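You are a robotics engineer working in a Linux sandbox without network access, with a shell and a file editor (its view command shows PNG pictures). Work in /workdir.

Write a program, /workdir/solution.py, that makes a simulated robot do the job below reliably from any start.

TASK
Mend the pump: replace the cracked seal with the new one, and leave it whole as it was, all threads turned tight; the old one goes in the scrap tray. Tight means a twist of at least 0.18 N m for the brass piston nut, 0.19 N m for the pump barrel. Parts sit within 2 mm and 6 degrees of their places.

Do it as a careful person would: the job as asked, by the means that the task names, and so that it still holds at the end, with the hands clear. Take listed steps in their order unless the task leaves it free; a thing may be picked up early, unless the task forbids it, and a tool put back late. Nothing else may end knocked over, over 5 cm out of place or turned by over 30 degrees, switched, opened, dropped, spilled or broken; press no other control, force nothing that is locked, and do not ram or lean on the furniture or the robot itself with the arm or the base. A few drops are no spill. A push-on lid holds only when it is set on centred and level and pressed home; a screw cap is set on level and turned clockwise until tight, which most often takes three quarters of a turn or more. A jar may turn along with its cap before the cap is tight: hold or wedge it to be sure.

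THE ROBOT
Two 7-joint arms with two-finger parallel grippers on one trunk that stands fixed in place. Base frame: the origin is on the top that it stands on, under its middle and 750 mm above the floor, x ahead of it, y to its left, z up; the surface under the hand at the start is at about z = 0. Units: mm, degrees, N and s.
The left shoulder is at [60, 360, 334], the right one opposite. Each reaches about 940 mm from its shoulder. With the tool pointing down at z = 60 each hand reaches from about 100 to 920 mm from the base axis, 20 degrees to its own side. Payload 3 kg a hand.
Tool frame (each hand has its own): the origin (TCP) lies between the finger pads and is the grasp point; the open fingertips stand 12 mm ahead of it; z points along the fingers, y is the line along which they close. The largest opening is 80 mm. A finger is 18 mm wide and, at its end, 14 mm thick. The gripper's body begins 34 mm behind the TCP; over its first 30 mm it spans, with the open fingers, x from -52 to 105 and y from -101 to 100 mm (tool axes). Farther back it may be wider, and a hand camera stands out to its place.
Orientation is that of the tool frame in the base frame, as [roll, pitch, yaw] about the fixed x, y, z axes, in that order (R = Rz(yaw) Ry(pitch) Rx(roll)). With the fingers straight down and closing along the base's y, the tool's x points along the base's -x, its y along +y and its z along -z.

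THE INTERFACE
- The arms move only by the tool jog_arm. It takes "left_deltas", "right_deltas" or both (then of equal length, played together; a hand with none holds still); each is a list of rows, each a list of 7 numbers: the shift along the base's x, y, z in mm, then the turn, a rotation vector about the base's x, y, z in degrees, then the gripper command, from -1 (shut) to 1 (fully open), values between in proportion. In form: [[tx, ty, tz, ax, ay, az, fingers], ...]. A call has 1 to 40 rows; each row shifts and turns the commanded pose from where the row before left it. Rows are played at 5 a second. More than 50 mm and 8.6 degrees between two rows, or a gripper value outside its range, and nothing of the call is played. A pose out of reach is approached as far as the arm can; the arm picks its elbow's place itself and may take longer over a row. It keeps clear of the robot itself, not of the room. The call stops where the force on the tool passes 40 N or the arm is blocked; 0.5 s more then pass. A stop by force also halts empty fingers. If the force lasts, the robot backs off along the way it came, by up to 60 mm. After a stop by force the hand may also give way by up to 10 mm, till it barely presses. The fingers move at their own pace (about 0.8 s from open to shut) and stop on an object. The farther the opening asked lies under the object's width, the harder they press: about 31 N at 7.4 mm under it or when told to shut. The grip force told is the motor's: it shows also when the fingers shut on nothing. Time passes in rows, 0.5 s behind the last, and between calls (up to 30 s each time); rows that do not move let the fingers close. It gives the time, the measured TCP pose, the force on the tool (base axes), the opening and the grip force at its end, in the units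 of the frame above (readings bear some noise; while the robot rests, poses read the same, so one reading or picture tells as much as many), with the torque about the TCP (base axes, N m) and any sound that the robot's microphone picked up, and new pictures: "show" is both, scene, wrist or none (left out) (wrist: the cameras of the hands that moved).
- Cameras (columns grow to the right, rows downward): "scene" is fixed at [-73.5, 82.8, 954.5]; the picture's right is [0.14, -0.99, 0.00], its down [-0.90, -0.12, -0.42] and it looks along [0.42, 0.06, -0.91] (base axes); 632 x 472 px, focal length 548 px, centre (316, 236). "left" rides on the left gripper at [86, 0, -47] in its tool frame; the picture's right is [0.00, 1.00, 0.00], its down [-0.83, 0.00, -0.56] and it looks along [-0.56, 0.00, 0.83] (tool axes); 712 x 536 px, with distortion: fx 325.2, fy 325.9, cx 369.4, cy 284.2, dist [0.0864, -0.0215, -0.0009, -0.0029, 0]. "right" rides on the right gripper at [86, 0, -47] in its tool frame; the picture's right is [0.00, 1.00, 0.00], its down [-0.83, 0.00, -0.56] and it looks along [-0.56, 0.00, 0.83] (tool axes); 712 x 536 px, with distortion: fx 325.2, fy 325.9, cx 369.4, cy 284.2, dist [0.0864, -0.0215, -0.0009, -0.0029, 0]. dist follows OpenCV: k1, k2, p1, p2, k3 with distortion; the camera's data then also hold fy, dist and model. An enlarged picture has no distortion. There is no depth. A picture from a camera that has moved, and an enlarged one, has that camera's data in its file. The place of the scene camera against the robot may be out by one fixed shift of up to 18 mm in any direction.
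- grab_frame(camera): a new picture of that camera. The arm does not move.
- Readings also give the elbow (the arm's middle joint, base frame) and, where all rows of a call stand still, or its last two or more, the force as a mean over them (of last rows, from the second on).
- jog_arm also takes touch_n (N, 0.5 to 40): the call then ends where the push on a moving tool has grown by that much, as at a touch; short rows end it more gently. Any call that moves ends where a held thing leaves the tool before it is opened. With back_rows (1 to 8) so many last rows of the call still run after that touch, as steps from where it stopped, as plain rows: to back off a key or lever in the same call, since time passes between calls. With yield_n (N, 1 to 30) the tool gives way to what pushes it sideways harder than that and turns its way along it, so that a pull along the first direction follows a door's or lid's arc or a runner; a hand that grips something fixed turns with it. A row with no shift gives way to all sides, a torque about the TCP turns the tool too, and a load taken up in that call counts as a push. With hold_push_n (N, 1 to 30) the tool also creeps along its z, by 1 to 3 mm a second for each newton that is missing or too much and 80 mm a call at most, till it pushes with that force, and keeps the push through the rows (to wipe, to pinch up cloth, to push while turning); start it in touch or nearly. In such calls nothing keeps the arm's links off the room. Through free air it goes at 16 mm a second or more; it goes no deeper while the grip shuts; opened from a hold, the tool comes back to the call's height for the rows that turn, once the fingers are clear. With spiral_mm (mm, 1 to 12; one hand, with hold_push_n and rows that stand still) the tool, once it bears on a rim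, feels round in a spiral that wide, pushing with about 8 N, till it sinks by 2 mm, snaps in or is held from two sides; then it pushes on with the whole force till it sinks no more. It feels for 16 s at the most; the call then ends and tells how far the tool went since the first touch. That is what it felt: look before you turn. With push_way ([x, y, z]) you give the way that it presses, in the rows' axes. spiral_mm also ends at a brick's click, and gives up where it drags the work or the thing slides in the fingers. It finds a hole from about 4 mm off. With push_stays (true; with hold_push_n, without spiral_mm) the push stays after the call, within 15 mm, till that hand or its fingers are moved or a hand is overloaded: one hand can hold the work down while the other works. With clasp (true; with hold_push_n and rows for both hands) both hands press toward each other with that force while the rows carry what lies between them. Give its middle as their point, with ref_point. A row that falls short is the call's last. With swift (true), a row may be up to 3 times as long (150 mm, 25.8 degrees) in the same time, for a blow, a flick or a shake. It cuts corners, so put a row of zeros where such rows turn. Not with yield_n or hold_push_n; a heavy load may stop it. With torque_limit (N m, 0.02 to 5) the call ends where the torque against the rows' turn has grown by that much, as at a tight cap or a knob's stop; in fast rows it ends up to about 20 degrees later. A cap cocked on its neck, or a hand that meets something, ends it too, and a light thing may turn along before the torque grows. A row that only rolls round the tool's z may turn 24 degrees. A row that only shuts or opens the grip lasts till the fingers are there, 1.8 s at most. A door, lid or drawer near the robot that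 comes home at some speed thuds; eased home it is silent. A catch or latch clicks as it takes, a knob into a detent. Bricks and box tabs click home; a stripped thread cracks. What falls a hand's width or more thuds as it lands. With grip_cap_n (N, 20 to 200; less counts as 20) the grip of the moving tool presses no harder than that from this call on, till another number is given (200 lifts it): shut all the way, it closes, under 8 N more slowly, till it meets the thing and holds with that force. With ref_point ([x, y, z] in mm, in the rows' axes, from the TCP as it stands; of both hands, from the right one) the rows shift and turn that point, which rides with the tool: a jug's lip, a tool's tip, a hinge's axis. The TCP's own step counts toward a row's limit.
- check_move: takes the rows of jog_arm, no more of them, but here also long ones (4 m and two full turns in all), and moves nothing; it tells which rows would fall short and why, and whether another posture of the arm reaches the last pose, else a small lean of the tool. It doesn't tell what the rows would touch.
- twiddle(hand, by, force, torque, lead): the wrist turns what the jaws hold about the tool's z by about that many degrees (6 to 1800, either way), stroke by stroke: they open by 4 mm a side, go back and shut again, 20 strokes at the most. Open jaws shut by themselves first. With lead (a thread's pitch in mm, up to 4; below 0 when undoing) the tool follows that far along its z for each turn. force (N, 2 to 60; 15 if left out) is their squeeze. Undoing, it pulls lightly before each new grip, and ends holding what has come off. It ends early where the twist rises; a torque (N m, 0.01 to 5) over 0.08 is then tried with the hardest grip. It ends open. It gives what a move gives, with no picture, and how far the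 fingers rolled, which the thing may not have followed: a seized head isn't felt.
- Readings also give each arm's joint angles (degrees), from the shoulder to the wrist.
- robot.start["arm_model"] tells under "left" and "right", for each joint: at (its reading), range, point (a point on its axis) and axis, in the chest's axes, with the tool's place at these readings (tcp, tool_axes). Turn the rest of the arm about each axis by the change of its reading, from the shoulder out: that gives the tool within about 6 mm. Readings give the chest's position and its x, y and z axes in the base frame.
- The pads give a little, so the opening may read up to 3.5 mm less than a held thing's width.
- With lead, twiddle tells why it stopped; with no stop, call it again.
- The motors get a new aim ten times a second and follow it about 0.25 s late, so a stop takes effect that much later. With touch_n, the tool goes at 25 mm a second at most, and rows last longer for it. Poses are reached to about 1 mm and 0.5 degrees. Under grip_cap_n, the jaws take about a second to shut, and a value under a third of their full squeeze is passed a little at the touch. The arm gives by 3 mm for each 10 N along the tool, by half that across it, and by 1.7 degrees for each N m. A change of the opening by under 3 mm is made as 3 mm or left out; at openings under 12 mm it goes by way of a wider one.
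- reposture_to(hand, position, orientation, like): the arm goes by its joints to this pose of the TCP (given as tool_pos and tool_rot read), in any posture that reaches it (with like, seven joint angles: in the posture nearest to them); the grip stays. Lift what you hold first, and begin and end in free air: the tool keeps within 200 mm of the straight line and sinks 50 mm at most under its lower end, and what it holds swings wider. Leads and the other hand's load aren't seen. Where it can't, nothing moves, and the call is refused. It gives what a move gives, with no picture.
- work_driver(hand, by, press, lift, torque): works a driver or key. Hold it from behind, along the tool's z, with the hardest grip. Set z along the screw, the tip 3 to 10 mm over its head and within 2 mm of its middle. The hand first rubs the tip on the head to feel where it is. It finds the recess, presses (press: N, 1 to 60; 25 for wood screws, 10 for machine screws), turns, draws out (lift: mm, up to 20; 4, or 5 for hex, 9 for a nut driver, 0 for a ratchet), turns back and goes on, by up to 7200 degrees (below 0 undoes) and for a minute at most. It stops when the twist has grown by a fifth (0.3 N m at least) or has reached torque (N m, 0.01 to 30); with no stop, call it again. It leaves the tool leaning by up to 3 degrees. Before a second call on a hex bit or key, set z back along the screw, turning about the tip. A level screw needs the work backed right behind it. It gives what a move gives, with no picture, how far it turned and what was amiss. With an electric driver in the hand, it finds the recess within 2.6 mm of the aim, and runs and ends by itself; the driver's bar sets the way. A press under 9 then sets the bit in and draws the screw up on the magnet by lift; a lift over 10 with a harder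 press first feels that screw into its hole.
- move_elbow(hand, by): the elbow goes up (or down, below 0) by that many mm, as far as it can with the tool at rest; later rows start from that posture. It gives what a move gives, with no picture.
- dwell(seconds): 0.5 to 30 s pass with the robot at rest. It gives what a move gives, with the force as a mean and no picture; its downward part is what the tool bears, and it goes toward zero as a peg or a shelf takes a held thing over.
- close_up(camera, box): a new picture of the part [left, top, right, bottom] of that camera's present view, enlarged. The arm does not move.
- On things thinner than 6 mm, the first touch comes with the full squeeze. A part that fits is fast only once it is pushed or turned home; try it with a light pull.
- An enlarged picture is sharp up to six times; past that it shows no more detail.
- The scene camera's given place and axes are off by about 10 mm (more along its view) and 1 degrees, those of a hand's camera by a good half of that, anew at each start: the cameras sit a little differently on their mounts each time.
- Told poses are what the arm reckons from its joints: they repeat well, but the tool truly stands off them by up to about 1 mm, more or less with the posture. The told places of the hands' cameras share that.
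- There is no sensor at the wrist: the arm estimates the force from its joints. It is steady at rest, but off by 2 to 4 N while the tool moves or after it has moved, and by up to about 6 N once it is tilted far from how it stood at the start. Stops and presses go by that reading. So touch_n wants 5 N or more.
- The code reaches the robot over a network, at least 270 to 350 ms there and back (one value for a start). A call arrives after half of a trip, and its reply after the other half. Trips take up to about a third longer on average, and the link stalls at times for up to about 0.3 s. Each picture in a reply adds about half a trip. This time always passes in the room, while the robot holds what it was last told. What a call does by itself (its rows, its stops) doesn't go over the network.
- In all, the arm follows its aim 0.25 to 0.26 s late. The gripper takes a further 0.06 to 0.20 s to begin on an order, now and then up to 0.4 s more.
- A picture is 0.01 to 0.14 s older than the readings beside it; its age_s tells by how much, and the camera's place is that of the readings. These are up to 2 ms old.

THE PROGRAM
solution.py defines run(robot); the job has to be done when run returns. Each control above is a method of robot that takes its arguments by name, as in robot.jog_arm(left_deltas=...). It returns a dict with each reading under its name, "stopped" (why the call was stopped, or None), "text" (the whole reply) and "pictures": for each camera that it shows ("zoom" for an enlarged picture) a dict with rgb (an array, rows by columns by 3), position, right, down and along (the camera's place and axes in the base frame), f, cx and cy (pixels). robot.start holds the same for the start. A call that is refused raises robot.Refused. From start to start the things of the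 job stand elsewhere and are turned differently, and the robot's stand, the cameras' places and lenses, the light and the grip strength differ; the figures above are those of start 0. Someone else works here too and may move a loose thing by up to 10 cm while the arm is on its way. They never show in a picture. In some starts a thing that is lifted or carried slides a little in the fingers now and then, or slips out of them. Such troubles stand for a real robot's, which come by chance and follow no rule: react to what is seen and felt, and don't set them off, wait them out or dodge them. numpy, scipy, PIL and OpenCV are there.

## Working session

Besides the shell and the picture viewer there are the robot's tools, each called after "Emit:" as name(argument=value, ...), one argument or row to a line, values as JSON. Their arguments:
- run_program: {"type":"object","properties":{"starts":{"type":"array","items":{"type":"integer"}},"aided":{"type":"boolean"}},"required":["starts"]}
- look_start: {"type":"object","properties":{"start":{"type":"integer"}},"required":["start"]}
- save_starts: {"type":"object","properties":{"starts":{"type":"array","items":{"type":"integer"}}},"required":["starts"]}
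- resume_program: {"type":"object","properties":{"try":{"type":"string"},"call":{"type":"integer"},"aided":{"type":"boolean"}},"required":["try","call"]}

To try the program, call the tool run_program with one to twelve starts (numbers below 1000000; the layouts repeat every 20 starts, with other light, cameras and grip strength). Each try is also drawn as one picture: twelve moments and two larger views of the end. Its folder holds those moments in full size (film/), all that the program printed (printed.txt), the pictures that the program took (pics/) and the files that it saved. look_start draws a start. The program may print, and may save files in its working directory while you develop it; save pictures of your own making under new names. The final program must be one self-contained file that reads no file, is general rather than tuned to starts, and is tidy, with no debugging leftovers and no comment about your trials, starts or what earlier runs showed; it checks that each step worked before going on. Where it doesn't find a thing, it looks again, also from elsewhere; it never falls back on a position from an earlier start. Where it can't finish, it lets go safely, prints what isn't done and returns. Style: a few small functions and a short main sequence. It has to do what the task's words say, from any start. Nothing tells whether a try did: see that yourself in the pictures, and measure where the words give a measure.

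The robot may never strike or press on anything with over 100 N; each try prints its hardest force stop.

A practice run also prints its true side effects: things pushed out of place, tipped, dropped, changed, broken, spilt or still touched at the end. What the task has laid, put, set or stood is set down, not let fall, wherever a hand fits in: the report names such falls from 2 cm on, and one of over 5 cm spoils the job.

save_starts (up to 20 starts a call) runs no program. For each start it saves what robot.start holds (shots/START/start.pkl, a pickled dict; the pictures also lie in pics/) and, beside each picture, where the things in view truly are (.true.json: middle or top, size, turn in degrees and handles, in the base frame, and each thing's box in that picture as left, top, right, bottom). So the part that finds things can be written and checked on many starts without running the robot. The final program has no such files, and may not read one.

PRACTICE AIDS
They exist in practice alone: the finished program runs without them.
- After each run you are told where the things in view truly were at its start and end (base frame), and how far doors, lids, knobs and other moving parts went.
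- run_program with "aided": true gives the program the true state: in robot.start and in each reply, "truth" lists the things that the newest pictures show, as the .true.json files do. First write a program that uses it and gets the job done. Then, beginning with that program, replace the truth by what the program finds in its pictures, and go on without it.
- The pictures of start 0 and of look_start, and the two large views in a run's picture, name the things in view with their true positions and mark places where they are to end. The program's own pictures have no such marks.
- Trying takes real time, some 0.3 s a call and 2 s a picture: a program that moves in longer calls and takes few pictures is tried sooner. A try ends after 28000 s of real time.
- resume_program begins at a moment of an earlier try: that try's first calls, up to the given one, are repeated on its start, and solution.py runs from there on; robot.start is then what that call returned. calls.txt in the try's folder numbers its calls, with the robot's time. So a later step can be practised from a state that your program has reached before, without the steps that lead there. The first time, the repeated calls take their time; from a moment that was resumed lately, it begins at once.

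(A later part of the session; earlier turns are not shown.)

```bash
cd /workdir && sed -n 420,900p dev/core.py
```

```text
class Arm:
    """One arm, with its hand and its hand's camera."""

    def __init__(self, robot, side):
        self.robot, self.side, self.reply = robot, side, robot.start
        self.sign = 1 if side == 'left' else -1
        self.shoulder = np.add(robot.start['arm_model'][side]['point'][0], robot.start['chest position'])
        self.lookout = Pose(np.array([290.0, 200 * self.sign, 400]), -90 * self.sign)
        self.fingers = 1.0
        self.fix = np.zeros(6)   # how its camera sits off the told place
        self.wood = None         # the bench's tint in its pictures
        self.wide = None         # its last whole picture, with the tool's place and turn
        self.pump = None         # the pump's axis by its own reckoning

    def reading(self, name):
        return np.array(self.reply[f'{self.side}_{name}'])

    @property
    def turn(self):
        return Rotation.from_euler('xyz', self.reading('tool_rot'), degrees=True)

    @property
    def pose(self):
        """The measured pose; the last joint tells how far round its yaw is wound."""
        place, (x, y, z) = self.reading('tool_pos'), self.turn.as_matrix().T
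        yaw, tilt, bank = np.degrees([np.arctan2(-y[0], y[1]), np.arctan2(x[2], -z[2]), np.arcsin(y[2])])
        wound = self.bearing(place) + self.sign * self.reading('joint angles')[6]
        return Pose(place, yaw + 360 * np.round((wound - yaw) / 360), tilt, bank)

    def bearing(self, place):
        return np.degrees(np.arctan2(place[1] - self.shoulder[1], place[0] - self.shoulder[0]))

    def yaws(self, place):
        """The yaws that the wrist takes with ease over this place."""
        return self.bearing(place) - 55 * self.sign + np.linspace(-130, 130, 21)

    def wound(self, yaws, place):
        """Those of the yaws that the wrist can take over this place, each wound as it takes it."""
        middle = self.yaws(place).mean()
        offsets = (np.subtract(yaws, middle) + 180) % 360 - 180
        return list(middle + offsets[np.abs(offsets) < 145])

    def near(self, place, z):
        """The nearest place at height z that isn't cramped against the shoulder."""
        outward = at_height(place - self.shoulder, 0)
        return at_height(place, z) + unit(outward) * max(340 - np.linalg.norm(outward), 0)

    def rows(self, poses, shift=45, turn=7.5):
        """Rows that lead from where the tool is through the poses."""
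        path = waypoints([self.pose, *poses], shift, turn)
        places = [self.pose.place] + [pose.place for pose in path]
        turns = [self.turn] + [pose.turn for pose in path]
        return [[*(q - p), *(b * a.inv()).as_rotvec(degrees=True), self.fingers]
                for p, q, a, b in zip(places, places[1:], turns, turns[1:])]

    def roll_rows(self, angle, step=23.5):
        count = int(abs(angle) / step) + 1
        return [[0, 0, 0, 0, 0, angle / count, self.fingers]] * count

    def rise_rows(self, by, count=1, way=UP):
        return [[*(way * by / count), 0, 0, 0, self.fingers]] * count

    def finger_rows(self, width):
        self.fingers = min(width / 40 - 1, 1)
        return self.rise_rows(0)

    def jog(self, rows, **options):
        """Play the rows; where the hand is to feel its way, tell whether what it felt ended them."""
        rows, feels = np.array(rows, float).tolist(), options.keys() & {'touch_n', 'torque_limit', 'spiral_mm'}
        for first in range(0, len(rows), 40):
            self.reply = self.robot.jog_arm(**{f'{self.side}_deltas': rows[first:first + 40]}, **options)
            stopped = self.reply['stopped'] or ('out of reach' in self.reply['text'] and 'the arm fell short')
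            if stopped and feels and 'left the tool' not in stopped:
                return True
            if stopped:
                raise Mishap(stopped)
        return False

    def move(self, *poses):
        """Go through the poses; gently, with something in the hand."""
        self.jog(self.rows(poses, 16 if self.fingers < -0.9 else 45))

    def creep(self, z, force, way=UP):
        """Go slowly up or down to this height, or as far along another way; tell whether something bars it."""
        stalls = 0
        while stalls < 2:
            rest = z - way @ self.pose.place
            if not self.jog(self.rise_rows(rest, int(abs(rest) / 3.5) + 1, way), touch_n=force):
                return False
            stalls += abs(z - way @ self.pose.place) > abs(rest) - 1.5
        return True

    def draw_back(self, by):
        way = self.turn.apply(-UP)
        self.creep(way @ self.pose.place + by, 15, way)

    def grasp(self, part):
        """Shut the fingers; tell whether they hold the part."""
        self.jog(self.finger_rows(0) + self.rise_rows(0), grip_cap_n=200)
        return self.holds(part)

    def open(self, width):
        self.jog(self.finger_rows(width) + self.rise_rows(0, 2))

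    def holds(self, part):
        return self.fingers < -0.9 and part.width - 4 < self.reading('width') < 2 * part.radius + 8

    def reaches(self, poses):
        rows = np.array(self.rows(poses, 200, 45)).tolist()
        return 'every row is in reach' in self.robot.check_move(**{f'{self.side}_deltas': rows})['text']

    @property
    def twisted(self):
        """Whether its elbow or wrist has swung far round."""
        return np.abs(self.reading('joint angles')[[2, 4]]).max() > 70

    def retire(self, pose, joints):
        """Up, out from the trunk and to the pose, and there into the posture nearest to these joints."""
        up = self.pose.above(170)
        out = up.ahead(ROUND_TRUNK)
        with suppress(Mishap):
            self.move(up, out, out.ahead(300).at(400)._replace(tilt=0), pose)
        if self.pose.place[2] < 160:
            raise Mishap('the hand does not get clear')
        with suppress(self.robot.Refused):
            self.reply = self.robot.reposture_to(hand=self.side, position=pose.place.tolist(), like=list(joints),
                                                 orientation=pose.turn.as_euler('xyz', degrees=True).tolist())

    def go_home(self):
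        self.retire(self.lookout, ELBOW_UP)

    def park(self):
        """Out to its own side, with the elbow swung outward, where it is in nobody's way."""
        self.retire(self.lookout._replace(place=np.array([330.0, 520 * self.sign, 400])), ELBOW_OUT)

    def glance(self):
        """A whole picture of the hand's camera."""
        view = View(self.robot.grab_frame(camera=self.side)['pictures'][self.side], self.fix)
        self.wide = view, self.pose.place, self.turn
        if self.wood is None:
            self.wood = wood_tint(view)
        return view

    def close_up(self, points, margin):
        """An enlarged picture of these points and a margin round them; None if they are out of view."""
        view, place, turn = self.wide
        points = np.vstack([points + shift for shift in product((-margin, margin), repeat=3)])
        points = place + (turn * self.turn.inv()).apply(points - self.pose.place)
        if not view.shows(points.mean(0)):
            return None
        pixels = view.pixels(points)
        middle, half = (pixels.max(0) + pixels.min(0)) / 2, np.maximum(np.ptp(pixels, axis=0) / 2, (60, 45))
        box = np.clip([middle - half, middle + half], 0, view.size).astype(int).ravel().tolist()
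        return View(self.robot.close_up(camera=self.side, box=box)['pictures']['zoom'], self.fix)

    def inspect(self, part, guess, reach, may_lean=False):
        """The part as seen within reach of the guess, or None."""
        view = self.close_up(guess.hull(part), max(reach) + 3)
        seen = view and fit(view, part, [guess], reach, may_lean)
        if seen and seen.quality > SURE and (np.abs(seen.foot - guess.foot) < np.add(reach, 4)).all():
            return seen
        return None

    def examine(self, part, patch, floor, slack=0):
        """The part, however it lies, on a floor of this height give or take slack, behind the patch; or None."""
        view = self.close_up(patch + part.height / 2 * UP, 0.7 * part.radius + 5)
        if view is None:
            return None
        middle, reach = patch.mean(0) + part.height / 2 * UP, (12, 12, slack)
        seen = best(fit(view, part, attitudes(part, angle, view.behind(middle, floor + z)), reach, slack > 0)
                    for angle, z in part.rests)
        if seen.lying:
            end_for_end = Sighting(seen.foot + part.height * seen.axis, seen.lean * about('y', 180))
            seen = best([seen, fit(view, part, [end_for_end], (14, 14, slack), slack > 0)])
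        return seen if seen.quality > SURE else None

    def puzzle_out(self, part, patch):
        """The part, leaning on something or hanging from it, behind the patch; or None."""
        guesses = likenesses(self.wide[0], part, patch)[:14]
        view = self.close_up(guesses[0].hull(part), 15)
        seen = view and best(fit(view, part, [guess], (9, 9, 12), True, 2.0) for guess in guesses)
        return seen if seen and seen.quality > 0.85 and seen.bottom(part) > -5 else None


# ---------------------------------------------------------------- the bench

def cells(points):
    return np.clip(np.round((points[..., :2] - GRID[0, 0, :2]) / CELL), 0, np.array(GRID.shape[:2]) - 1).astype(int)


def hand_points(opening):
    """Points on the fingers and their way inward, the body, the camera and the wrist, in the tool's frame."""
    points = [(x, side * (opening / 2 + y), z) for x, side in product((-9, 9), (-1, 1))
              for y, z in ((-6, 12), (0, 12), (7, 12), (14, 12), (20, -10), (26, -30))]
    points += [(x, y, z) for half, z in ((19, -34), (33, -62), (28, -95))
               for x, y in product((-half, 0, half), np.linspace(-101, 101, 15))]
    points += product((-52, -36), np.linspace(-32, 32, 5), (-34, -64))
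    points += product(np.linspace(35, 108, 6), (-13, 13), (-34, -64))
    circle = np.exp(1j * np.radians(range(0, 360, 30)))
    points += [(c.real, c.imag, z) for c, z in product(55 * circle, (-100, -140))]
    points += [(x + c.real, y, c.imag - 210) for c, x, y in product(55 * circle, (-88, 88), (-45, 0, 45))]
    return np.array(points, float)


class Bench:
    """What has been seen of the bench and of the things on it."""

    def __init__(self):
        self.bare = np.zeros(GRID.shape[:2], bool)
        self.pump = None     # a place on its axis
        self.tray = None     # its rim's corners
        self.parts = {}      # part: Sighting
        self.daring = 0      # how far over the frame's edge the fingers may feel their way down

    @property
    def wall(self):
        """How far ahead the bench is seen to go."""
        return GRID[self.bare.sum(1) > 20, 0, 0].max(initial=0) + 2 * CELL

    def on_pump(self, part):
        seen = self.parts[part]
        return apart(seen.foot, self.pump) < 5 and seen.foot[2] > LOW_THINGS - 2 and not seen.fallen

    def top(self, part):
        """How high the part stands; a lost one may be hanging on the pump."""
        return self.parts[part].hull(part)[:, 2].max() if part in self.parts else STUD_TOP + part.height

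    def pump_top(self):
        return max([STUD_TOP] + [self.top(part) for part in self.parts if self.on_pump(part)])

    def in_tray(self, part):
        corners = self.tray[:, :2].astype(np.float32)
        return cv2.pointPolygonTest(corners, self.parts[part].foot[:2].tolist(), True) > 15

    def taken(self, part, seen):
        """Whether another part is known to lie on the bench where this one seems to be."""
        return any(apart(seen.hull(part).mean(0), known.hull(other).mean(0)) < 22
                   for other, known in self.parts.items() if other is not part and not self.on_pump(other))

    def tray_patches(self):
        """Small squares that cover the tray's floor."""
        middle, sides = at_height(self.tray.mean(0), 0), np.diff(self.tray[:3], axis=0)
        square = np.array(list(product((-0.15, 0.15), repeat=2)))
        return [middle + (square + shift) @ sides for shift in product(np.linspace(-0.27, 0.27, 4), repeat=2)]

    def note(self, view, wood):
        """Take in where this view shows bare wood."""
        self.bare |= ndimage.binary_opening(ndimage.binary_closing(view.mask('wood', wood, 0)), iterations=2)

    def under_tray(self):
        cover = np.zeros(self.bare.shape, np.uint8)
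        if self.tray is not None:
            cv2.fillPoly(cover, [cells(self.tray)[:, ::-1].astype(np.int32)], 1)
        return cover > 0

    def under_rim(self):
        return self.under_tray() & ~ndimage.binary_erosion(self.under_tray(), iterations=2)

    def heights(self):
        """How high the things stand over each cell, but for the pump's parts.

        What is wide and stands behind the pump is the leaflet, which leans back.
        """
        tray = self.under_tray()
        behind = ndimage.binary_fill_holes(~self.bare & ~tray & (GRID[..., 0] > self.pump[0] + 50))
        leaflet = np.logical_or.accumulate(ndimage.binary_opening(behind, np.ones((25, 25))))
        frame = CELL * ndimage.distance_transform_edt(~self.bare) > self.daring
        low = frame & ~tray | self.under_rim()
        heights = np.clip(LEAFLET_SLOPE * CELL * leaflet.cumsum(0), LOW_THINGS * low, LEAFLET_TOP)
        return np.where(GRID[..., 0] < self.wall, heights, np.inf)

    def room(self, aim=None):
        """For each level and cell, how far it is to the nearest thing but the one that stands at aim."""
        heights = self.heights()
        things = [(self.pump[None], BARREL.radius, self.pump_top())]
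        things += [(seen.foot + np.outer(np.linspace(0, part.height, 6), seen.axis), part.radius, self.top(part))
                   for part, seen in self.parts.items() if not self.on_pump(part)]
        for spine, radius, top in things:
            aimed = aim is not None and apart(spine, aim).min() < 15
            heights[apart(GRID[:, :, None], spine).min(-1) < radius + 6 * aimed] = 0 if aimed else top
        heights = np.maximum(heights, LOW_THINGS * self.under_rim())
        return CELL * np.minimum([cv2.distanceTransform((heights <= level).astype(np.uint8), cv2.DIST_L2, 5)
                                  for level in np.arange(0, LEAFLET_TOP + LEVEL, LEVEL)], 100)

    def free_spots(self, part, arms):
        """Bare places to set the part down on, the handiest first."""
        room = self.room()
        others = [self.tray.mean(0)] + [seen.foot for other, seen in self.parts.items() if other is not part]
        x, y = GRID[..., 0], GRID[..., 1]
        lacks = [part.radius + 35 - room[0], 4 * (120 - room[int(50 / LEVEL)]),
                 150 - x, 3 * (np.abs(y) - 220), 210 - np.hypot(x, y)]
        lacks += [70 + 0.7 * part.height - apart(GRID, other) for other in others]
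        lacks += [240 - apart(np.abs(GRID), np.abs(arms[0].shoulder))]
        lacks += [np.abs(apart(GRID, arm.shoulder) - 500) - 140 for arm in arms]
        cost = apart(GRID, self.pump) + 4 * np.maximum(lacks, 0).sum(0)
        cost[(room[0] < part.radius + 18) | self.under_tray()] = np.inf
        spots = []
        while len(spots) < 12 and np.isfinite(cost).any():
            spots.append(GRID[np.unravel_index(cost.argmin(), cost.shape)])
            cost[apart(GRID, spots[-1]) < 40] = np.inf
        return spots


def gaps(room, points):
    """How near each of the points is to anything."""
    rows, columns = cells(points).T
    return room[np.clip(points[:, 2] // LEVEL, 0, len(room) - 1).astype(int), rows, columns]


def clearance(room, points, poses):
    """How near the hand's points come to anything in these poses."""
    points = np.vstack([pose.place + pose.turn.apply(points) for pose in poses])
    return gaps(room, points).min() if points[:, 2].min() > -1 else 0.0


# ---------------------------------------------------------------- handling things

class Hold(NamedTuple):
    """A part in the hand: its foot in the tool's frame, and the tool's tilt that sets it down.

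    A fallen part is taken at along from its foot; foot then stands for the point on the bench under there.
    """
    part: Part
    foot: np.ndarray
    tilt: float
    upright: bool = True
    along: float = 0.0

    def pose(self, foot, yaw):
        pose = Pose(foot, yaw, self.tilt)
        return pose._replace(place=foot - pose.turn.apply(self.foot))


def usual_hold(part, tilt=0.0):
    grip = part.grip + 0.1 * abs(tilt)
    return Hold(part, Pose(UP, 0, tilt).turn.inv().apply(-grip * UP), tilt)


def upright_hold(part, seen, pose):
    """The hold of a tool in this pose on the part, with the tilt that stands it on its foot."""
    x, _, z = pose.turn.inv().apply(seen.axis)
    return Hold(part, pose.local(seen.foot), np.degrees(np.arctan2(x, -z)))


def fallen_hold(part, seen, along, tilt):
    turn = Pose(UP, 0, tilt).turn
    grip = (seen.foot + along * seen.axis)[2] - seen.bottom(part)
    least = 2 - turn.apply(hand_points(part.opening))[:, 2].min()
    return Hold(part, turn.inv().apply(-max(grip, least) * UP), tilt, False, along)


def fitting_yaws(hold, seen, spins):
    """The yaws, at these spins from the fallen part's heading, at which the open fingers go round it."""
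    hull = seen.hull(hold.part) - seen.foot - hold.along * seen.axis
    return [yaw for yaw in seen.heading + np.array(spins)
            if np.abs(about('z', -yaw).apply(hull)[:, 1]).max() < hold.part.opening / 2 - 2]


class Fitter:
    """Both arms at the bench; one works while the other is parked."""

    def __init__(self, robot):
        self.arms = [Arm(robot, 'left'), Arm(robot, 'right')]
        self.bench = Bench()
        self.arm = self.main = self.hold = None
        self.balked = []     # the poses in which the hand failed to pick something up

    def use(self, arm):
        """Make this the working arm, in an easy posture."""
        if arm is not self.arm:
            for idle in [self.arm] if self.arm else self.arms:
                idle.park()
        if arm is not self.arm or arm.twisted:
            self.arm = arm
            arm.go_home()
        return arm

    def turns(self):
        """The arms, the one at work first; while it holds something, that one alone."""
        return [self.arm] if self.hold else sorted(self.arms, key=lambda arm: arm is not self.arm)

    def over(self, pose):
        """The pose, lifted till the hand and its load pass over everything."""
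        held, load = (self.hold.part, np.linalg.norm(self.hold.foot)) if self.hold else (None, 0)
        top = max([STUD_TOP] + [self.bench.top(part) for part in PARTS if part is not held])
        return pose.above(top + max(load, 14) + 12).above(150)

    def ways(self, pose, height):
        """Up to at least this height, across and down to the pose: straight, and round the trunk."""
        up, over = self.over(self.arm.pose).above(height), self.over(pose).above(height)
        yield [up, over, pose]
        if min(up.place[0], over.place[0]) < ROUND_TRUNK:
            yield [up, up.ahead(ROUND_TRUNK), over.ahead(ROUND_TRUNK), over, pose]

    def route(self, poses, opening, aim=None):
        """The roomiest way to one of the poses that the working arm can go with ease, or None."""
        room, points, yaw, options = self.bench.room(aim), hand_points(opening), self.arm.pose.yaw, []
        for pose in poses:
            for height in (0, OVER_ALL):
                ways = [(clearance(room, points, waypoints(way, 30, 30)), way) for way in self.ways(pose, height)]
                clear = [(0.02 * abs(pose.yaw - yaw) + len(way) + 0.1 * height - min(gap, 25), way)
                         for gap, way in ways if gap > 2]
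                if clear:
                    options += clear
                    break
        options.sort(key=lambda option: option[0])
        return next((way for spare, (_, way) in product((8, 0), options)
                     if self.arm.reaches(way + [way[-1].raised(-spare)])), None)

    def way_to(self, hold, foot, yaws=None):
        """A route that ends with the part at foot between the fingers, or None."""
        poses = [hold.pose(foot, yaw) for yaw in (self.arm.yaws(foot) if yaws is None else yaws)]
        return self.route([pose for pose in poses if not any(map(pose.like, self.balked))], hold.part.opening, foot)

    def free_spot(self, hold, arms):
        """A bare place, handy for these arms, that the working one can bring the part to; or None."""
        return next((spot for spot in self.bench.free_spots(hold.part, arms) if self.way_to(hold, spot)), None)

    # -- looking

    def glance(self):
        view = self.arm.glance()
        self.bench.note(view, self.arm.wood)
        return view

    def vantages(self, place):
        """Bring a camera over the place, from several sides, and then to one lookout after another."""
        for arm in self.turns():
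            for spot, z in ((place, 170), (place, 280), (arm.lookout.place, 400), ((300, 0, 0), 330)):
                spot = self.use(arm).near(spot, z)
                poses = [self.over(Pose(spot, yaw)) for yaw in arm.yaws(spot)[1::3]]
                while way := self.route(poses, 80):
                    arm.move(*way)
                    yield
                    poses = [pose for pose in poses if abs(pose.yaw - way[-1].yaw) > 100]

    def sightings(self, part, thorough):
        """Look where the part was, on the pump, and wherever its colour shows; each look gives it or None."""
        arm, bench = self.arm, self.bench
        if part in bench.parts:
            yield arm.inspect(part, bench.parts[part], (7, 7, 6 * bench.on_pump(part)))
        mounted = Sighting(at_height(bench.pump, part.seat + part.thread))
        may_be_on = not (part is NEW and OLD in bench.parts and bench.on_pump(OLD))
        if may_be_on:
            yield arm.inspect(part, mounted, (3, 3, 7))
        area = 4 * part.radius ** 2
        mask = self.glance().mask(part.colour, arm.wood, part.height / 2)
        heights, tray = bench.heights(), bench.under_tray()
        if part.colour == TRAY_COLOUR:
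            mask &= ~ndimage.binary_dilation(tray, iterations=3)
        patches = sorted(blobs(mask, 0.2 * area, 5 * area), key=lambda patch: apart(patch.mean(0), arm.pose.place))
        patches = [(patch, tuple(cells(patch.mean(0)))) for patch in patches]
        yield from (arm.examine(part, patch, TRAY_FLOOR * tray[cell]) for patch, cell in patches if heights[cell] < 80)
        if may_be_on:
            yield arm.inspect(part, mounted._replace(foot=mounted.foot + 8 * UP), (12, 12, 12), True)
        yield from (arm.examine(part, patch, LOW_THINGS / 2, LOW_THINGS / 2)
                    for patch, cell in patches if 0 < heights[cell] < 80)
        if part.colour == TRAY_COLOUR and bench.tray is not None:
            yield from (arm.examine(part, patch, TRAY_FLOOR) for patch in bench.tray_patches())
        if thorough:
            yield from (arm.puzzle_out(part, patch) for patch, cell in patches[:3])

    def look_for(self, part, thorough=False):
        """Look for the part from where the hand is; tell whether it was seen."""
        sightings = self.sightings(part, thorough)
        seen = next((seen for seen in sightings if seen and not self.bench.taken(part, seen)), None)
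        if seen:
            self.bench.parts[part] = seen
        return bool(seen)

    def locate(self, part):
        last = self.bench.parts.get(part, Sighting(self.arm.pose.place))
        if not any(self.look_for(part, count > 1) for count, _ in enumerate(self.vantages(last.foot))):
            raise Stuck(f'the {part.name} is nowhere to be seen')

    def look_for_tray(self):
        mask = self.glance().mask(TRAY_COLOUR, self.arm.wood, 13)
        for part, seen in self.bench.parts.items():
            mask &= apart(GRID, seen.hull(part).mean(0)) > part.radius + 9
        for patch in blobs(mask, 7000, 20000):
            middle, sides, angle = cv2.minAreaRect(patch[:, :2].astype(np.float32))
```

```bash
cd /workdir && sed -n 900,1372p dev/core.py
```

```text
            middle, sides, angle = cv2.minAreaRect(patch[:, :2].astype(np.float32))
            if np.abs(np.sort(sides) - TRAY_SIZE - 12).max() < 22:
                sides = TRAY_SIZE if sides[0] < sides[1] else TRAY_SIZE[::-1]
                self.bench.tray = np.c_[cv2.boxPoints((middle, sides, angle)), np.full(4, TRAY_FLOOR)]
                return True
        return False

    def locate_tray(self):
        last = self.arm.pose.place if self.bench.tray is None else self.bench.tray.mean(0)
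        if not any(self.look_for_tray() for _ in self.vantages(last)):
            raise Stuck('the scrap tray is nowhere to be seen')

    def barrel_in_view(self):
        """The barrel's foot on the pump, roughly, as seen from high up."""
        arm = self.arm
        for aside in ((0, 0, 0), (0, -200 * arm.sign, 0), (20, 100 * arm.sign, 40)):
            arm.move(arm.lookout._replace(place=arm.lookout.place + aside))
            patches = blobs(arm.glance().mask('blue', arm.wood, BARREL.seat + 48), 1200, 16000)
            for patch in sorted(patches, key=len, reverse=True):
                seen = arm.inspect(BARREL, Sighting(at_height(patch.mean(0), BARREL.seat)), (24, 24, 14))
                if seen:
                    return at_height(seen.foot, BARREL.seat)
        raise Stuck('the pump is nowhere to be seen')

    def calibrate(self, arm):
        """Find the pump, and from it how the arm's camera sits."""
        self.use(arm).glance()
        foot = self.barrel_in_view() if self.bench.pump is None else self.bench.pump
        pictures = []
        for z, side in ((250, 1), (170, 1), (170, -1)):
            place = arm.near(foot, z)
            arm.move(Pose(place, arm.bearing(place) - arm.sign * (45 + 90 * side)))
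            pictures.append(arm.close_up(foot + BARREL.hull, 24).picture)
        arm.fix, arm.pump = camera_fix(pictures, foot)
        self.bench.pump = arm.pump
        self.bench.parts[BARREL] = Sighting(arm.pump)
        arm.go_home()
        self.glance()

    # -- picking up and setting down

    def foot_for(self, hold):
        """Where the hold's foot lies now; each arm has its own reckoning of the pump's axis."""
        seen = self.bench.parts[hold.part]
        if self.bench.on_pump(hold.part):
            return at_height(self.arm.pump, seen.foot[2])
        return at_height(seen.foot + hold.along * seen.axis, seen.bottom(hold.part))

    def approach(self, hold, foot, yaws=None):
        """Bring the open fingers to just above the part at foot."""
        way = self.way_to(hold, foot, yaws)
        if way is None:
            raise Mishap(f'the {hold.part.name} is out of reach')
        self.arm.open(hold.part.opening)
        self.arm.move(*way[:-1], way[-1].raised(38))
        return way[-1]

    def close_in(self, pose, short=4.5):
        """Lower the open fingers to the pose, or to no more than this short of it."""
        self.arm.move(pose.raised(38))
        self.arm.creep(pose.place[2], 10)
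        if apart(self.arm.pose.place, pose.place) > 4.5 or self.arm.pose.place[2] > pose.place[2] + short:
            raise Mishap('the fingers did not get round the part')

    def pick(self, hold, yaws=None):
        """Take the part, with a last look from just above it; give the hold that would stand it upright."""
        arm, part = self.arm, hold.part
        yaw = self.approach(hold, self.foot_for(hold), yaws).yaw
        seen = arm.inspect(part, self.bench.parts[part], (7, 7, 6 * hold.upright))
        if seen is None:
            raise Mishap(f'the {part.name} is not where it was')
        self.bench.parts[part] = seen
        foot = self.foot_for(hold)
        self.balked.append(hold.pose(foot, yaw))
        self.close_in(self.balked[-1], 14 if seen.lying else 4.5)
        pose = arm.pose
        self.lift(hold._replace(foot=pose.local(foot)))
        self.balked.pop()
        return upright_hold(part, seen, pose)

    def lift(self, hold):
        """Shut the fingers on the part and lift it clear; a leaning one is drawn out along its axis."""
        arm, part = self.arm, hold.part
        if not arm.grasp(part):
            raise Mishap(f'the fingers missed the {part.name}')
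        seen = self.bench.parts.pop(part)
        self.hold, way = hold, seen.axis if seen.leaning else UP
        by = self.bench.pump_top() - seen.bottom(part) + 6 if apart(seen.foot, self.bench.pump) < 40 else 12
        if arm.creep(way @ arm.pose.place + max(by, 12), 18, way):
            arm.open(part.opening)
            raise Mishap(f'the {part.name} is caught')

    def check_hold(self):
        """See how the part really sits between the fingers."""
        arm, (part, foot, tilt, *_) = self.arm, self.hold
        place, turn = arm.pose.place, arm.turn
        swings = (turn * about('y', swing) for swing in sorted(range(-24, 25, 6), key=abs))
        guesses = [Sighting(place + swung.apply(foot), swung * Pose(UP, 0, tilt).turn.inv()) for swung in swings]
        view, seen = arm.close_up(guesses[0].hull(part), 15), guesses[0]
        for guess in guesses:
            if seen.quality < 0.72:
                seen = best([seen, fit(view, part, [guess], (6, 6, 9), True)])
        if seen.quality < SURE:
            self.hold = self.hold._replace(upright=False)
            raise Mishap(f'the {part.name} is not held as it was')
        hold = upright_hold(part, seen, arm.pose)
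        self.hold = hold if abs(hold.tilt - tilt) > 2.5 else hold._replace(tilt=tilt)

    def carry(self, foot, yaws=None):
        """Bring the held part over foot, at the height of travel."""
        way = self.way_to(self.hold, foot, yaws)
        if way is None:
            raise Mishap(f"the {self.hold.part.name}'s place is out of reach")
        self.arm.move(*way[:-1])
        if not self.arm.holds(self.hold.part):
            raise Mishap(f'the {self.hold.part.name} has slipped out')
        if self.hold.upright:
            self.check_hold()

    def lower(self, foot, clear):
        """Lower the held part, slowly from the height clear on; tell how far over foot it bears."""
        arm = self.arm
        above = self.hold.pose(at_height(foot, clear + 6), arm.pose.yaw)
        arm.move(above.at(max(arm.pose.place[2], above.place[2])), above)
        return self.bear_down(foot)

    def bear_down(self, foot):
        home = self.hold.pose(foot, 0).place[2]
        if not self.arm.creep(home + 5, 7):
            self.arm.jog(self.arm.rise_rows(-7, 5), touch_n=6)
        return self.arm.pose.place[2] - home

    def let_go(self, foot):
        arm, hold, self.hold = self.arm, self.hold, None
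        if hold.upright:
            self.bench.parts[hold.part] = Sighting(foot)
        arm.open(hold.part.opening)
        arm.creep(arm.pose.place[2] + 25, 15)

    def set_down(self, foot, yaws=None):
        """Set the held part down at foot, and see how it has come to stand."""
        part = self.hold.part
        if foot is None:
            raise Mishap(f'there is no room for the {part.name}')
        self.carry(foot, yaws)
        if self.lower(foot, LOW_THINGS) > 8 and self.hold.upright:
            raise Mishap(f'something is in the way of the {part.name}')
        self.let_go(foot)
        if part not in self.bench.parts:
            self.locate(part)

    def take(self, part, goal, any_way_up=False):
        """Get the part into a hand that also reaches goal, by way of free spots if need be."""
        for _ in range(TRIES):
            if self.hold:
                straight = self.hold.upright and abs(self.hold.tilt) < 18
                if self.hold.part is part and (straight or any_way_up) and self.way_to(self.hold, goal):
                    return
                self.set_down(self.free_spot(self.hold, self.arms))
            seen = self.bench.parts[part]
            if not seen.fallen:
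                moved = self.take_standing(part, goal, any_way_up)
            elif any_way_up:
                moved = self.take_anyhow(part)
            else:
                moved = (self.take_leaning if seen.leaning else self.stand_up)(part) or self.lay_handy(part)
            if not moved:
                self.make_room(part)
                raise Mishap(f'there was no room to take the {part.name}')
        raise Stuck(f"the {part.name} can't be brought to its place")

    def take_standing(self, part, goal, may_tilt):
        """Take the part with a hand that also reaches goal, or else with any hand that gets at it."""
        self.use(self.main)
        slight, steep = (-10, 10), (20, 35, 45)
        for tilts, goals in (((0,), [goal]), (steep * may_tilt + slight, [goal]), ((0,), []), (steep + slight, [])):
            for arm, tilt in product(self.turns(), tilts):
                hold = usual_hold(part, tilt)
                self.use(arm)
                if all(self.way_to(hold, foot) for foot in [self.foot_for(hold), *goals]):
                    return self.pick(hold)
        return None

    def take_fallen(self, part, alongs, grips):
        """Take the part where it lies by the first grip, a tilt and some spins, that has room; or give None."""
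        seen = self.bench.parts[part]
        for arm, along, (tilt, spins) in product(self.turns(), alongs, grips):
            hold = fallen_hold(part, seen, along, tilt)
            yaws = self.use(arm).wound(fitting_yaws(hold, seen, spins), seen.foot)
            if way := self.way_to(hold, self.foot_for(hold), yaws):
                return self.pick(hold, [way[-1].yaw])
        return None

    def take_anyhow(self, part):
        """Take the fallen part, squarely if it can be; tell whether there was room for that."""
        alongs = [part.grip - 5] if self.bench.parts[part].angle < 85 else part.height * np.array([0.5, 0.3, 0.7])
        return any(self.take_fallen(part, alongs, [(tilt, spins) for tilt in (0, 25, 45, -20)])
                   for spins in (np.add.outer(range(0, 360, 90), (-12, 0, 12)).ravel(), range(0, 360, 15)))

    def lay_handy(self, part):
        """Lay the fallen part where the hand can come at it from its foot; tell whether there was room to take it."""
        heading = self.bench.parts[part].heading
        if not self.take_anyhow(part):
            return False
        arm, hold, spin = self.arm, self.hold, self.arm.pose.yaw - heading
        for spot in self.bench.free_spots(part, [arm]):
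            headings = [yaw for yaw in arm.yaws(spot) if arm.wound([yaw + spin], spot)]
            again = self.way_to(hold._replace(tilt=0), spot, headings)
            if again and self.way_to(hold, spot, yaws := arm.wound([again[-1].yaw + spin], spot)):
                self.set_down(spot, yaws)
                break
        return True

    def take_leaning(self, part):
        """Take the part by its top, so that it can be set on its foot; tell whether there was room for that."""
        angle = self.bench.parts[part].angle
        grips = [(slant + side * angle, [90 - 90 * side]) for slant, side in product((0, 20, 40), (1, -1))]
        self.hold = self.take_fallen(part, [part.grip + 2], [grip for grip in grips if -25 < grip[0] < 50])
        return bool(self.hold)

    def stand_up(self, part):
        """Take the fallen part near its foot and turn it upright; tell whether there was room for that."""
        seen = self.bench.parts[part]
        grips = [(0, range(0, 360, 15))] if seen.angle > 168 else []
        grips += [(tilt, [0]) for tilt in (0, -20, 12) if seen.angle - tilt > 85]
        hold = self.take_fallen(part, [part.low_grip], grips)
        if hold and seen.lying and part.height < part.radius:
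            self.hold = self.hold._replace(tilt=self.hold.tilt - 24)   # set down aslant, it tips onto its foot
        elif hold:
            self.hand_over(hold.foot, -hold.tilt % 360)
        return bool(hold)

    def hand_over(self, foot, angle):
        """Let the other hand take the held part by its top; it sits in the tool at foot, askew by angle."""
        giver, part = self.arm, self.hold.part
        taker, = (arm for arm in self.arms if arm is not giver)
        bank, grip = (40, part.grip) if angle > 150 else (0, max(part.grip, part.low_grip + 29.5))
        meeting = np.minimum(MEETING, (self.bench.wall - 125, np.inf, np.inf))
        offer = Pose(UP, giver.lookout.yaw, 90 - angle, bank)
        offer = offer._replace(place=meeting - offer.turn.apply(foot))
        up = self.over(giver.pose)
        giver.move(up, up.ahead(ROUND_TRUNK), up.ahead(300).at(400), offer._replace(tilt=0, bank=0), offer)
        way = np.array([0.0, taker.sign, 0.0])
        try:
            taker.open(part.opening)
            taker.move(Pose(meeting + (grip + 50) * way, taker.lookout.yaw, -90, bank))
            taker.creep(grip, 10, way)
            if way @ taker.pose.place < grip + 4 and taker.grasp(part):
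                self.arm, self.hold = taker, Hold(part, grip * UP, 0.0)
        finally:
            idle = giver if self.arm is taker else taker
            idle.open(part.opening)
            idle.draw_back(50)
            idle.move(idle.lookout)
            idle.park()
        self.arm.go_home()

    def make_room(self, part):
        """Move the barrel if it stands in the way of the part, or else the part itself."""
        bench = self.bench
        if part is not BARREL and BARREL in bench.parts and not bench.on_pump(BARREL) \
                and apart(bench.parts[BARREL].hull(BARREL), bench.parts[part].foot).min() < 70:
            self.locate(BARREL)
            self.take(BARREL, at_height(bench.pump, BARREL.seat))
            self.set_down(self.free_spot(self.hold, [self.main]))
        elif not bench.on_pump(part):
            self.coax(part)

    def coax(self, part):
        """Draw or roll the part towards more room, under the shut fingertips."""
        hull = self.bench.parts[part].hull(part)
        top = at_height(hull.mean(0), self.bench.top(part))
        room, points = self.bench.room(top), hand_points(0)
        way = max(about('z', np.c_[0:360:15]).apply((1, 0, 0)),
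                  key=lambda way: sum(np.sqrt(gaps(room, hull + step * way).min()) for step in range(10, 70, 10)))
        for arm, tilt in product(self.turns(), (0, 25, -25, 45, -40)):
            poses = [Hold(part, 12 * UP, tilt).pose(top - 10 * way, yaw) for yaw in self.use(arm).yaws(top)]
            poses = [pose for pose in poses if clearance(room, points, [pose.raised(55, way)]) > 2]
            if route := self.route(poses, 0, top):
                arm.open(0)
                arm.move(*route[:-1], route[-1].raised(25))
                if arm.creep(route[-1].place[2] - 12, 6):
                    arm.jog(arm.rise_rows(55, 22, way), hold_push_n=6, push_way=[0, 0, -1])
                arm.creep(arm.pose.place[2] + 40, 15)
                return

    def recover(self):
        """After a mishap: keep hold of what is still held, else open, and rise."""
        arm = self.arm
        arm.jog(arm.rise_rows(0, 2))
        if self.hold and not arm.holds(self.hold.part):
            self.hold = None
        if not self.hold:
            arm.open(max(arm.reading('width') + 14, 62))
        if self.bench.pump is not None:
            arm.creep(self.over(arm.pose).place[2], 20)
        self.use(arm)

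    # -- threads

    def take_stand(self, part):
        """Put the main arm's fingers round the part on the pump; give the span of yaws that they can sweep."""
        hold, foot = usual_hold(part), at_height(self.use(self.main).pump, part.seat)
        spans = groupby(self.arm.yaws(foot), lambda yaw: bool(self.way_to(hold, foot, [yaw])))
        span = max((list(yaws) for free, yaws in spans if free), key=len, default=[])
        if len(span) < 7:
            raise Mishap('there is no room to turn the hand')
        self.close_in(self.approach(hold, foot, span))
        return span[0] + 4, span[-1] - 4

    def stroke(self, part, start, end, push=0.0, squeeze=200):
        """Open, swing back to start, take hold and turn the part on to end."""
        arm = self.arm
        rows = arm.finger_rows(part.width + 9) + arm.roll_rows(start - arm.pose.yaw)
        rows += arm.finger_rows(0) + arm.rise_rows(-push) + arm.roll_rows(end - start) + arm.rise_rows(push)
        arm.jog(rows, grip_cap_n=squeeze)
        if not arm.holds(part):
            raise Mishap(f'the fingers lost the {part.name}')

    def feel_axis(self):
        """Grip the barrel from several sides: each time it draws the hand onto its axis."""
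        arm, sides, offsets = self.main, [], []
        for yaw in np.linspace(*self.take_stand(BARREL), 4):
            self.stroke(BARREL, yaw, yaw)
            sides.append(arm.turn.apply((0, 1, 0))[:2])
            offsets.append(sides[-1] @ (arm.pose.place - arm.pump)[:2])
        arm.pump = arm.pump + [*np.linalg.lstsq(sides, offsets, rcond=0.2)[0], 0]
        self.withdraw(BARREL)

    def withdraw(self, part):
        self.arm.open(part.opening)
        self.arm.creep(self.arm.pose.place[2] + 38, 15)

    def unscrew(self, part):
        """Turn the part till a light pull lifts it, and take it off."""
        low, high = self.take_stand(part)
        arm = self.arm
        for _ in range(int(3 * 360 * part.thread / part.pitch / (high - low))):
            self.stroke(part, low, high)
            before = arm.pose.place[2]
            arm.jog(arm.rise_rows(5) + arm.rise_rows(0))
            if arm.pose.place[2] - before > 2.5:
                return self.lift(Hold(part, (before - part.seat - part.thread) * UP, 0.0))
            arm.jog(arm.rise_rows(-5))
        raise Mishap(f'the {part.name} has not come loose yet')

    def tighten(self, part, low, high):
        """Turn the part on till the grip slips; tell whether it bore the twist that counts as tight."""
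        arm, turn = self.arm, min((high - low) / 2, 60)
        start = (low + high) / 2 + turn
        self.stroke(part, start, start, 0, part.squeeze)
        borne = arm.jog(arm.roll_rows(-turn, 6), torque_limit=part.tight + 0.03)
        arm.jog(arm.roll_rows(-turn, 15))
        return borne

    def screw_on(self, part):
        """Turn the part down to its seat and on till it is tight."""
        turns = (self.bench.parts[part].foot[2] - part.seat + 1.3) / part.pitch
        low, high = self.take_stand(part)
        for _ in range(int(360 * turns / (high - low)) + 1):
            self.stroke(part, high, low, 1.5, LIGHT_GRIP)
        tight = 3 in accumulate(self.tighten(part, low, high) for _ in range(8))
        self.withdraw(part)
        if not self.rests(part):
            raise Mishap(f'the {part.name} is not on its thread')
        if self.bench.parts[part].foot[2] > part.seat + 2:
            self.unscrew(part)
            raise Mishap(f'the {part.name} does not go down its thread')
        if not tight:
            raise Mishap(f'the {part.name} is not tight yet')

    # -- the steps

    def survey(self):
        for arm in self.arms:
            if arm.pump is None:
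                self.calibrate(arm)
        self.main = min(self.arms, key=lambda arm: abs(apart(arm.shoulder, self.bench.pump) - 480))
        for part in (OLD, NUT):
            self.bench.parts[part] = Sighting(at_height(self.bench.pump, part.seat))
        self.look_for_tray() or self.locate_tray()
        self.look_for(NEW) or self.locate(NEW)
        self.feel_axis()

    def take_off(self, part):
        """Unscrew the part and stand it on the bench."""
        if not self.hold:
            self.locate(part)
            if self.bench.on_pump(part):
                self.unscrew(part)
        self.take(part, at_height(self.bench.pump, part.seat))
        self.set_down(self.free_spot(self.hold, [self.main]))

    def scrap(self, part):
        """Lay the part in the tray."""
        if not self.hold:
            self.locate(part)
        self.take(part, self.bench.tray.mean(0), any_way_up=True)
        self.carry(self.bench.tray.mean(0))
        if not self.look_for_tray():
            self.locate_tray()
        self.set_down(self.bench.tray.mean(0))
        self.locate(part)
        self.look_for_tray()
        if not self.bench.in_tray(part):
            raise Mishap(f'the {part.name} is not in the tray')

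    def mount(self, part):
        """Set the part on the pump, down to where it rests."""
        self.take(part, at_height(self.bench.pump, part.seat))
        arm = self.arm
        foot = at_height(arm.pump, part.seat + part.thread)
        self.carry(foot)
        if self.lower(foot, self.bench.pump_top()) > 2.5:
            arm.jog(arm.rise_rows(0, 2), hold_push_n=8, spiral_mm=4, push_way=[0, 0, -1])
            if self.bear_down(foot) > 2.5:
                raise Mishap(f'the {part.name} does not go on')
        self.let_go(foot)
        if not self.rests(part):
            raise Mishap(f'the {part.name} is not in its place')

    def rests(self, part):
        """Whether the part is seen on the pump, as far down as it goes without turning."""
        self.locate(part)
        return self.bench.on_pump(part) and self.bench.parts[part].foot[2] < part.seat + part.thread + 2.5

    def put_on(self, part):
        """Set the part on the pump and, if it has a thread, turn it tight."""
        if self.hold or not self.rests(part):
            self.mount(part)
        if part.pitch:
            self.screw_on(part)

    def stand_back(self):
        """Set down whatever is still held and take the hand away."""
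        if self.hold:
            self.set_down(self.free_spot(self.hold, [self.arm]))
        self.recover()
        self.arm.park()

    def attempt(self, step, *parts):
        """Do a step, picking up again after each mishap."""
        self.balked = []
        for count in range(TRIES):
            self.bench.daring = count ** 2
            try:
                if count:
                    self.recover()
                return step(*parts)
            except Mishap as mishap:
                print(f'Once more: {mishap}')
        raise Stuck('it failed time and again')


def run(robot):
    fitter = Fitter(robot)
    steps = [('find the pump, the tray and the new seal', fitter.survey),
             ('take off the barrel', fitter.take_off, BARREL),
             ('take off the nut', fitter.take_off, NUT),
             ('lay the cracked seal in the tray', fitter.scrap, OLD),
             ('put on the new seal', fitter.put_on, NEW),
             ('screw on the nut', fitter.put_on, NUT),
             ('screw on the barrel', fitter.put_on, BARREL)]
    try:
        while steps:
            fitter.attempt(*steps[0][1:])
            print(f'Done: {steps.pop(0)[0]}')
    except (Stuck, robot.Refused) as trouble:
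        print(f'Gave up: {trouble}. Not done: ' + '; '.join(step[0] for step in steps))
    try:
        fitter.attempt(fitter.stand_back)
    except (Stuck, robot.Refused) as trouble:
        print(f'The hand is not clear: {trouble}')
```

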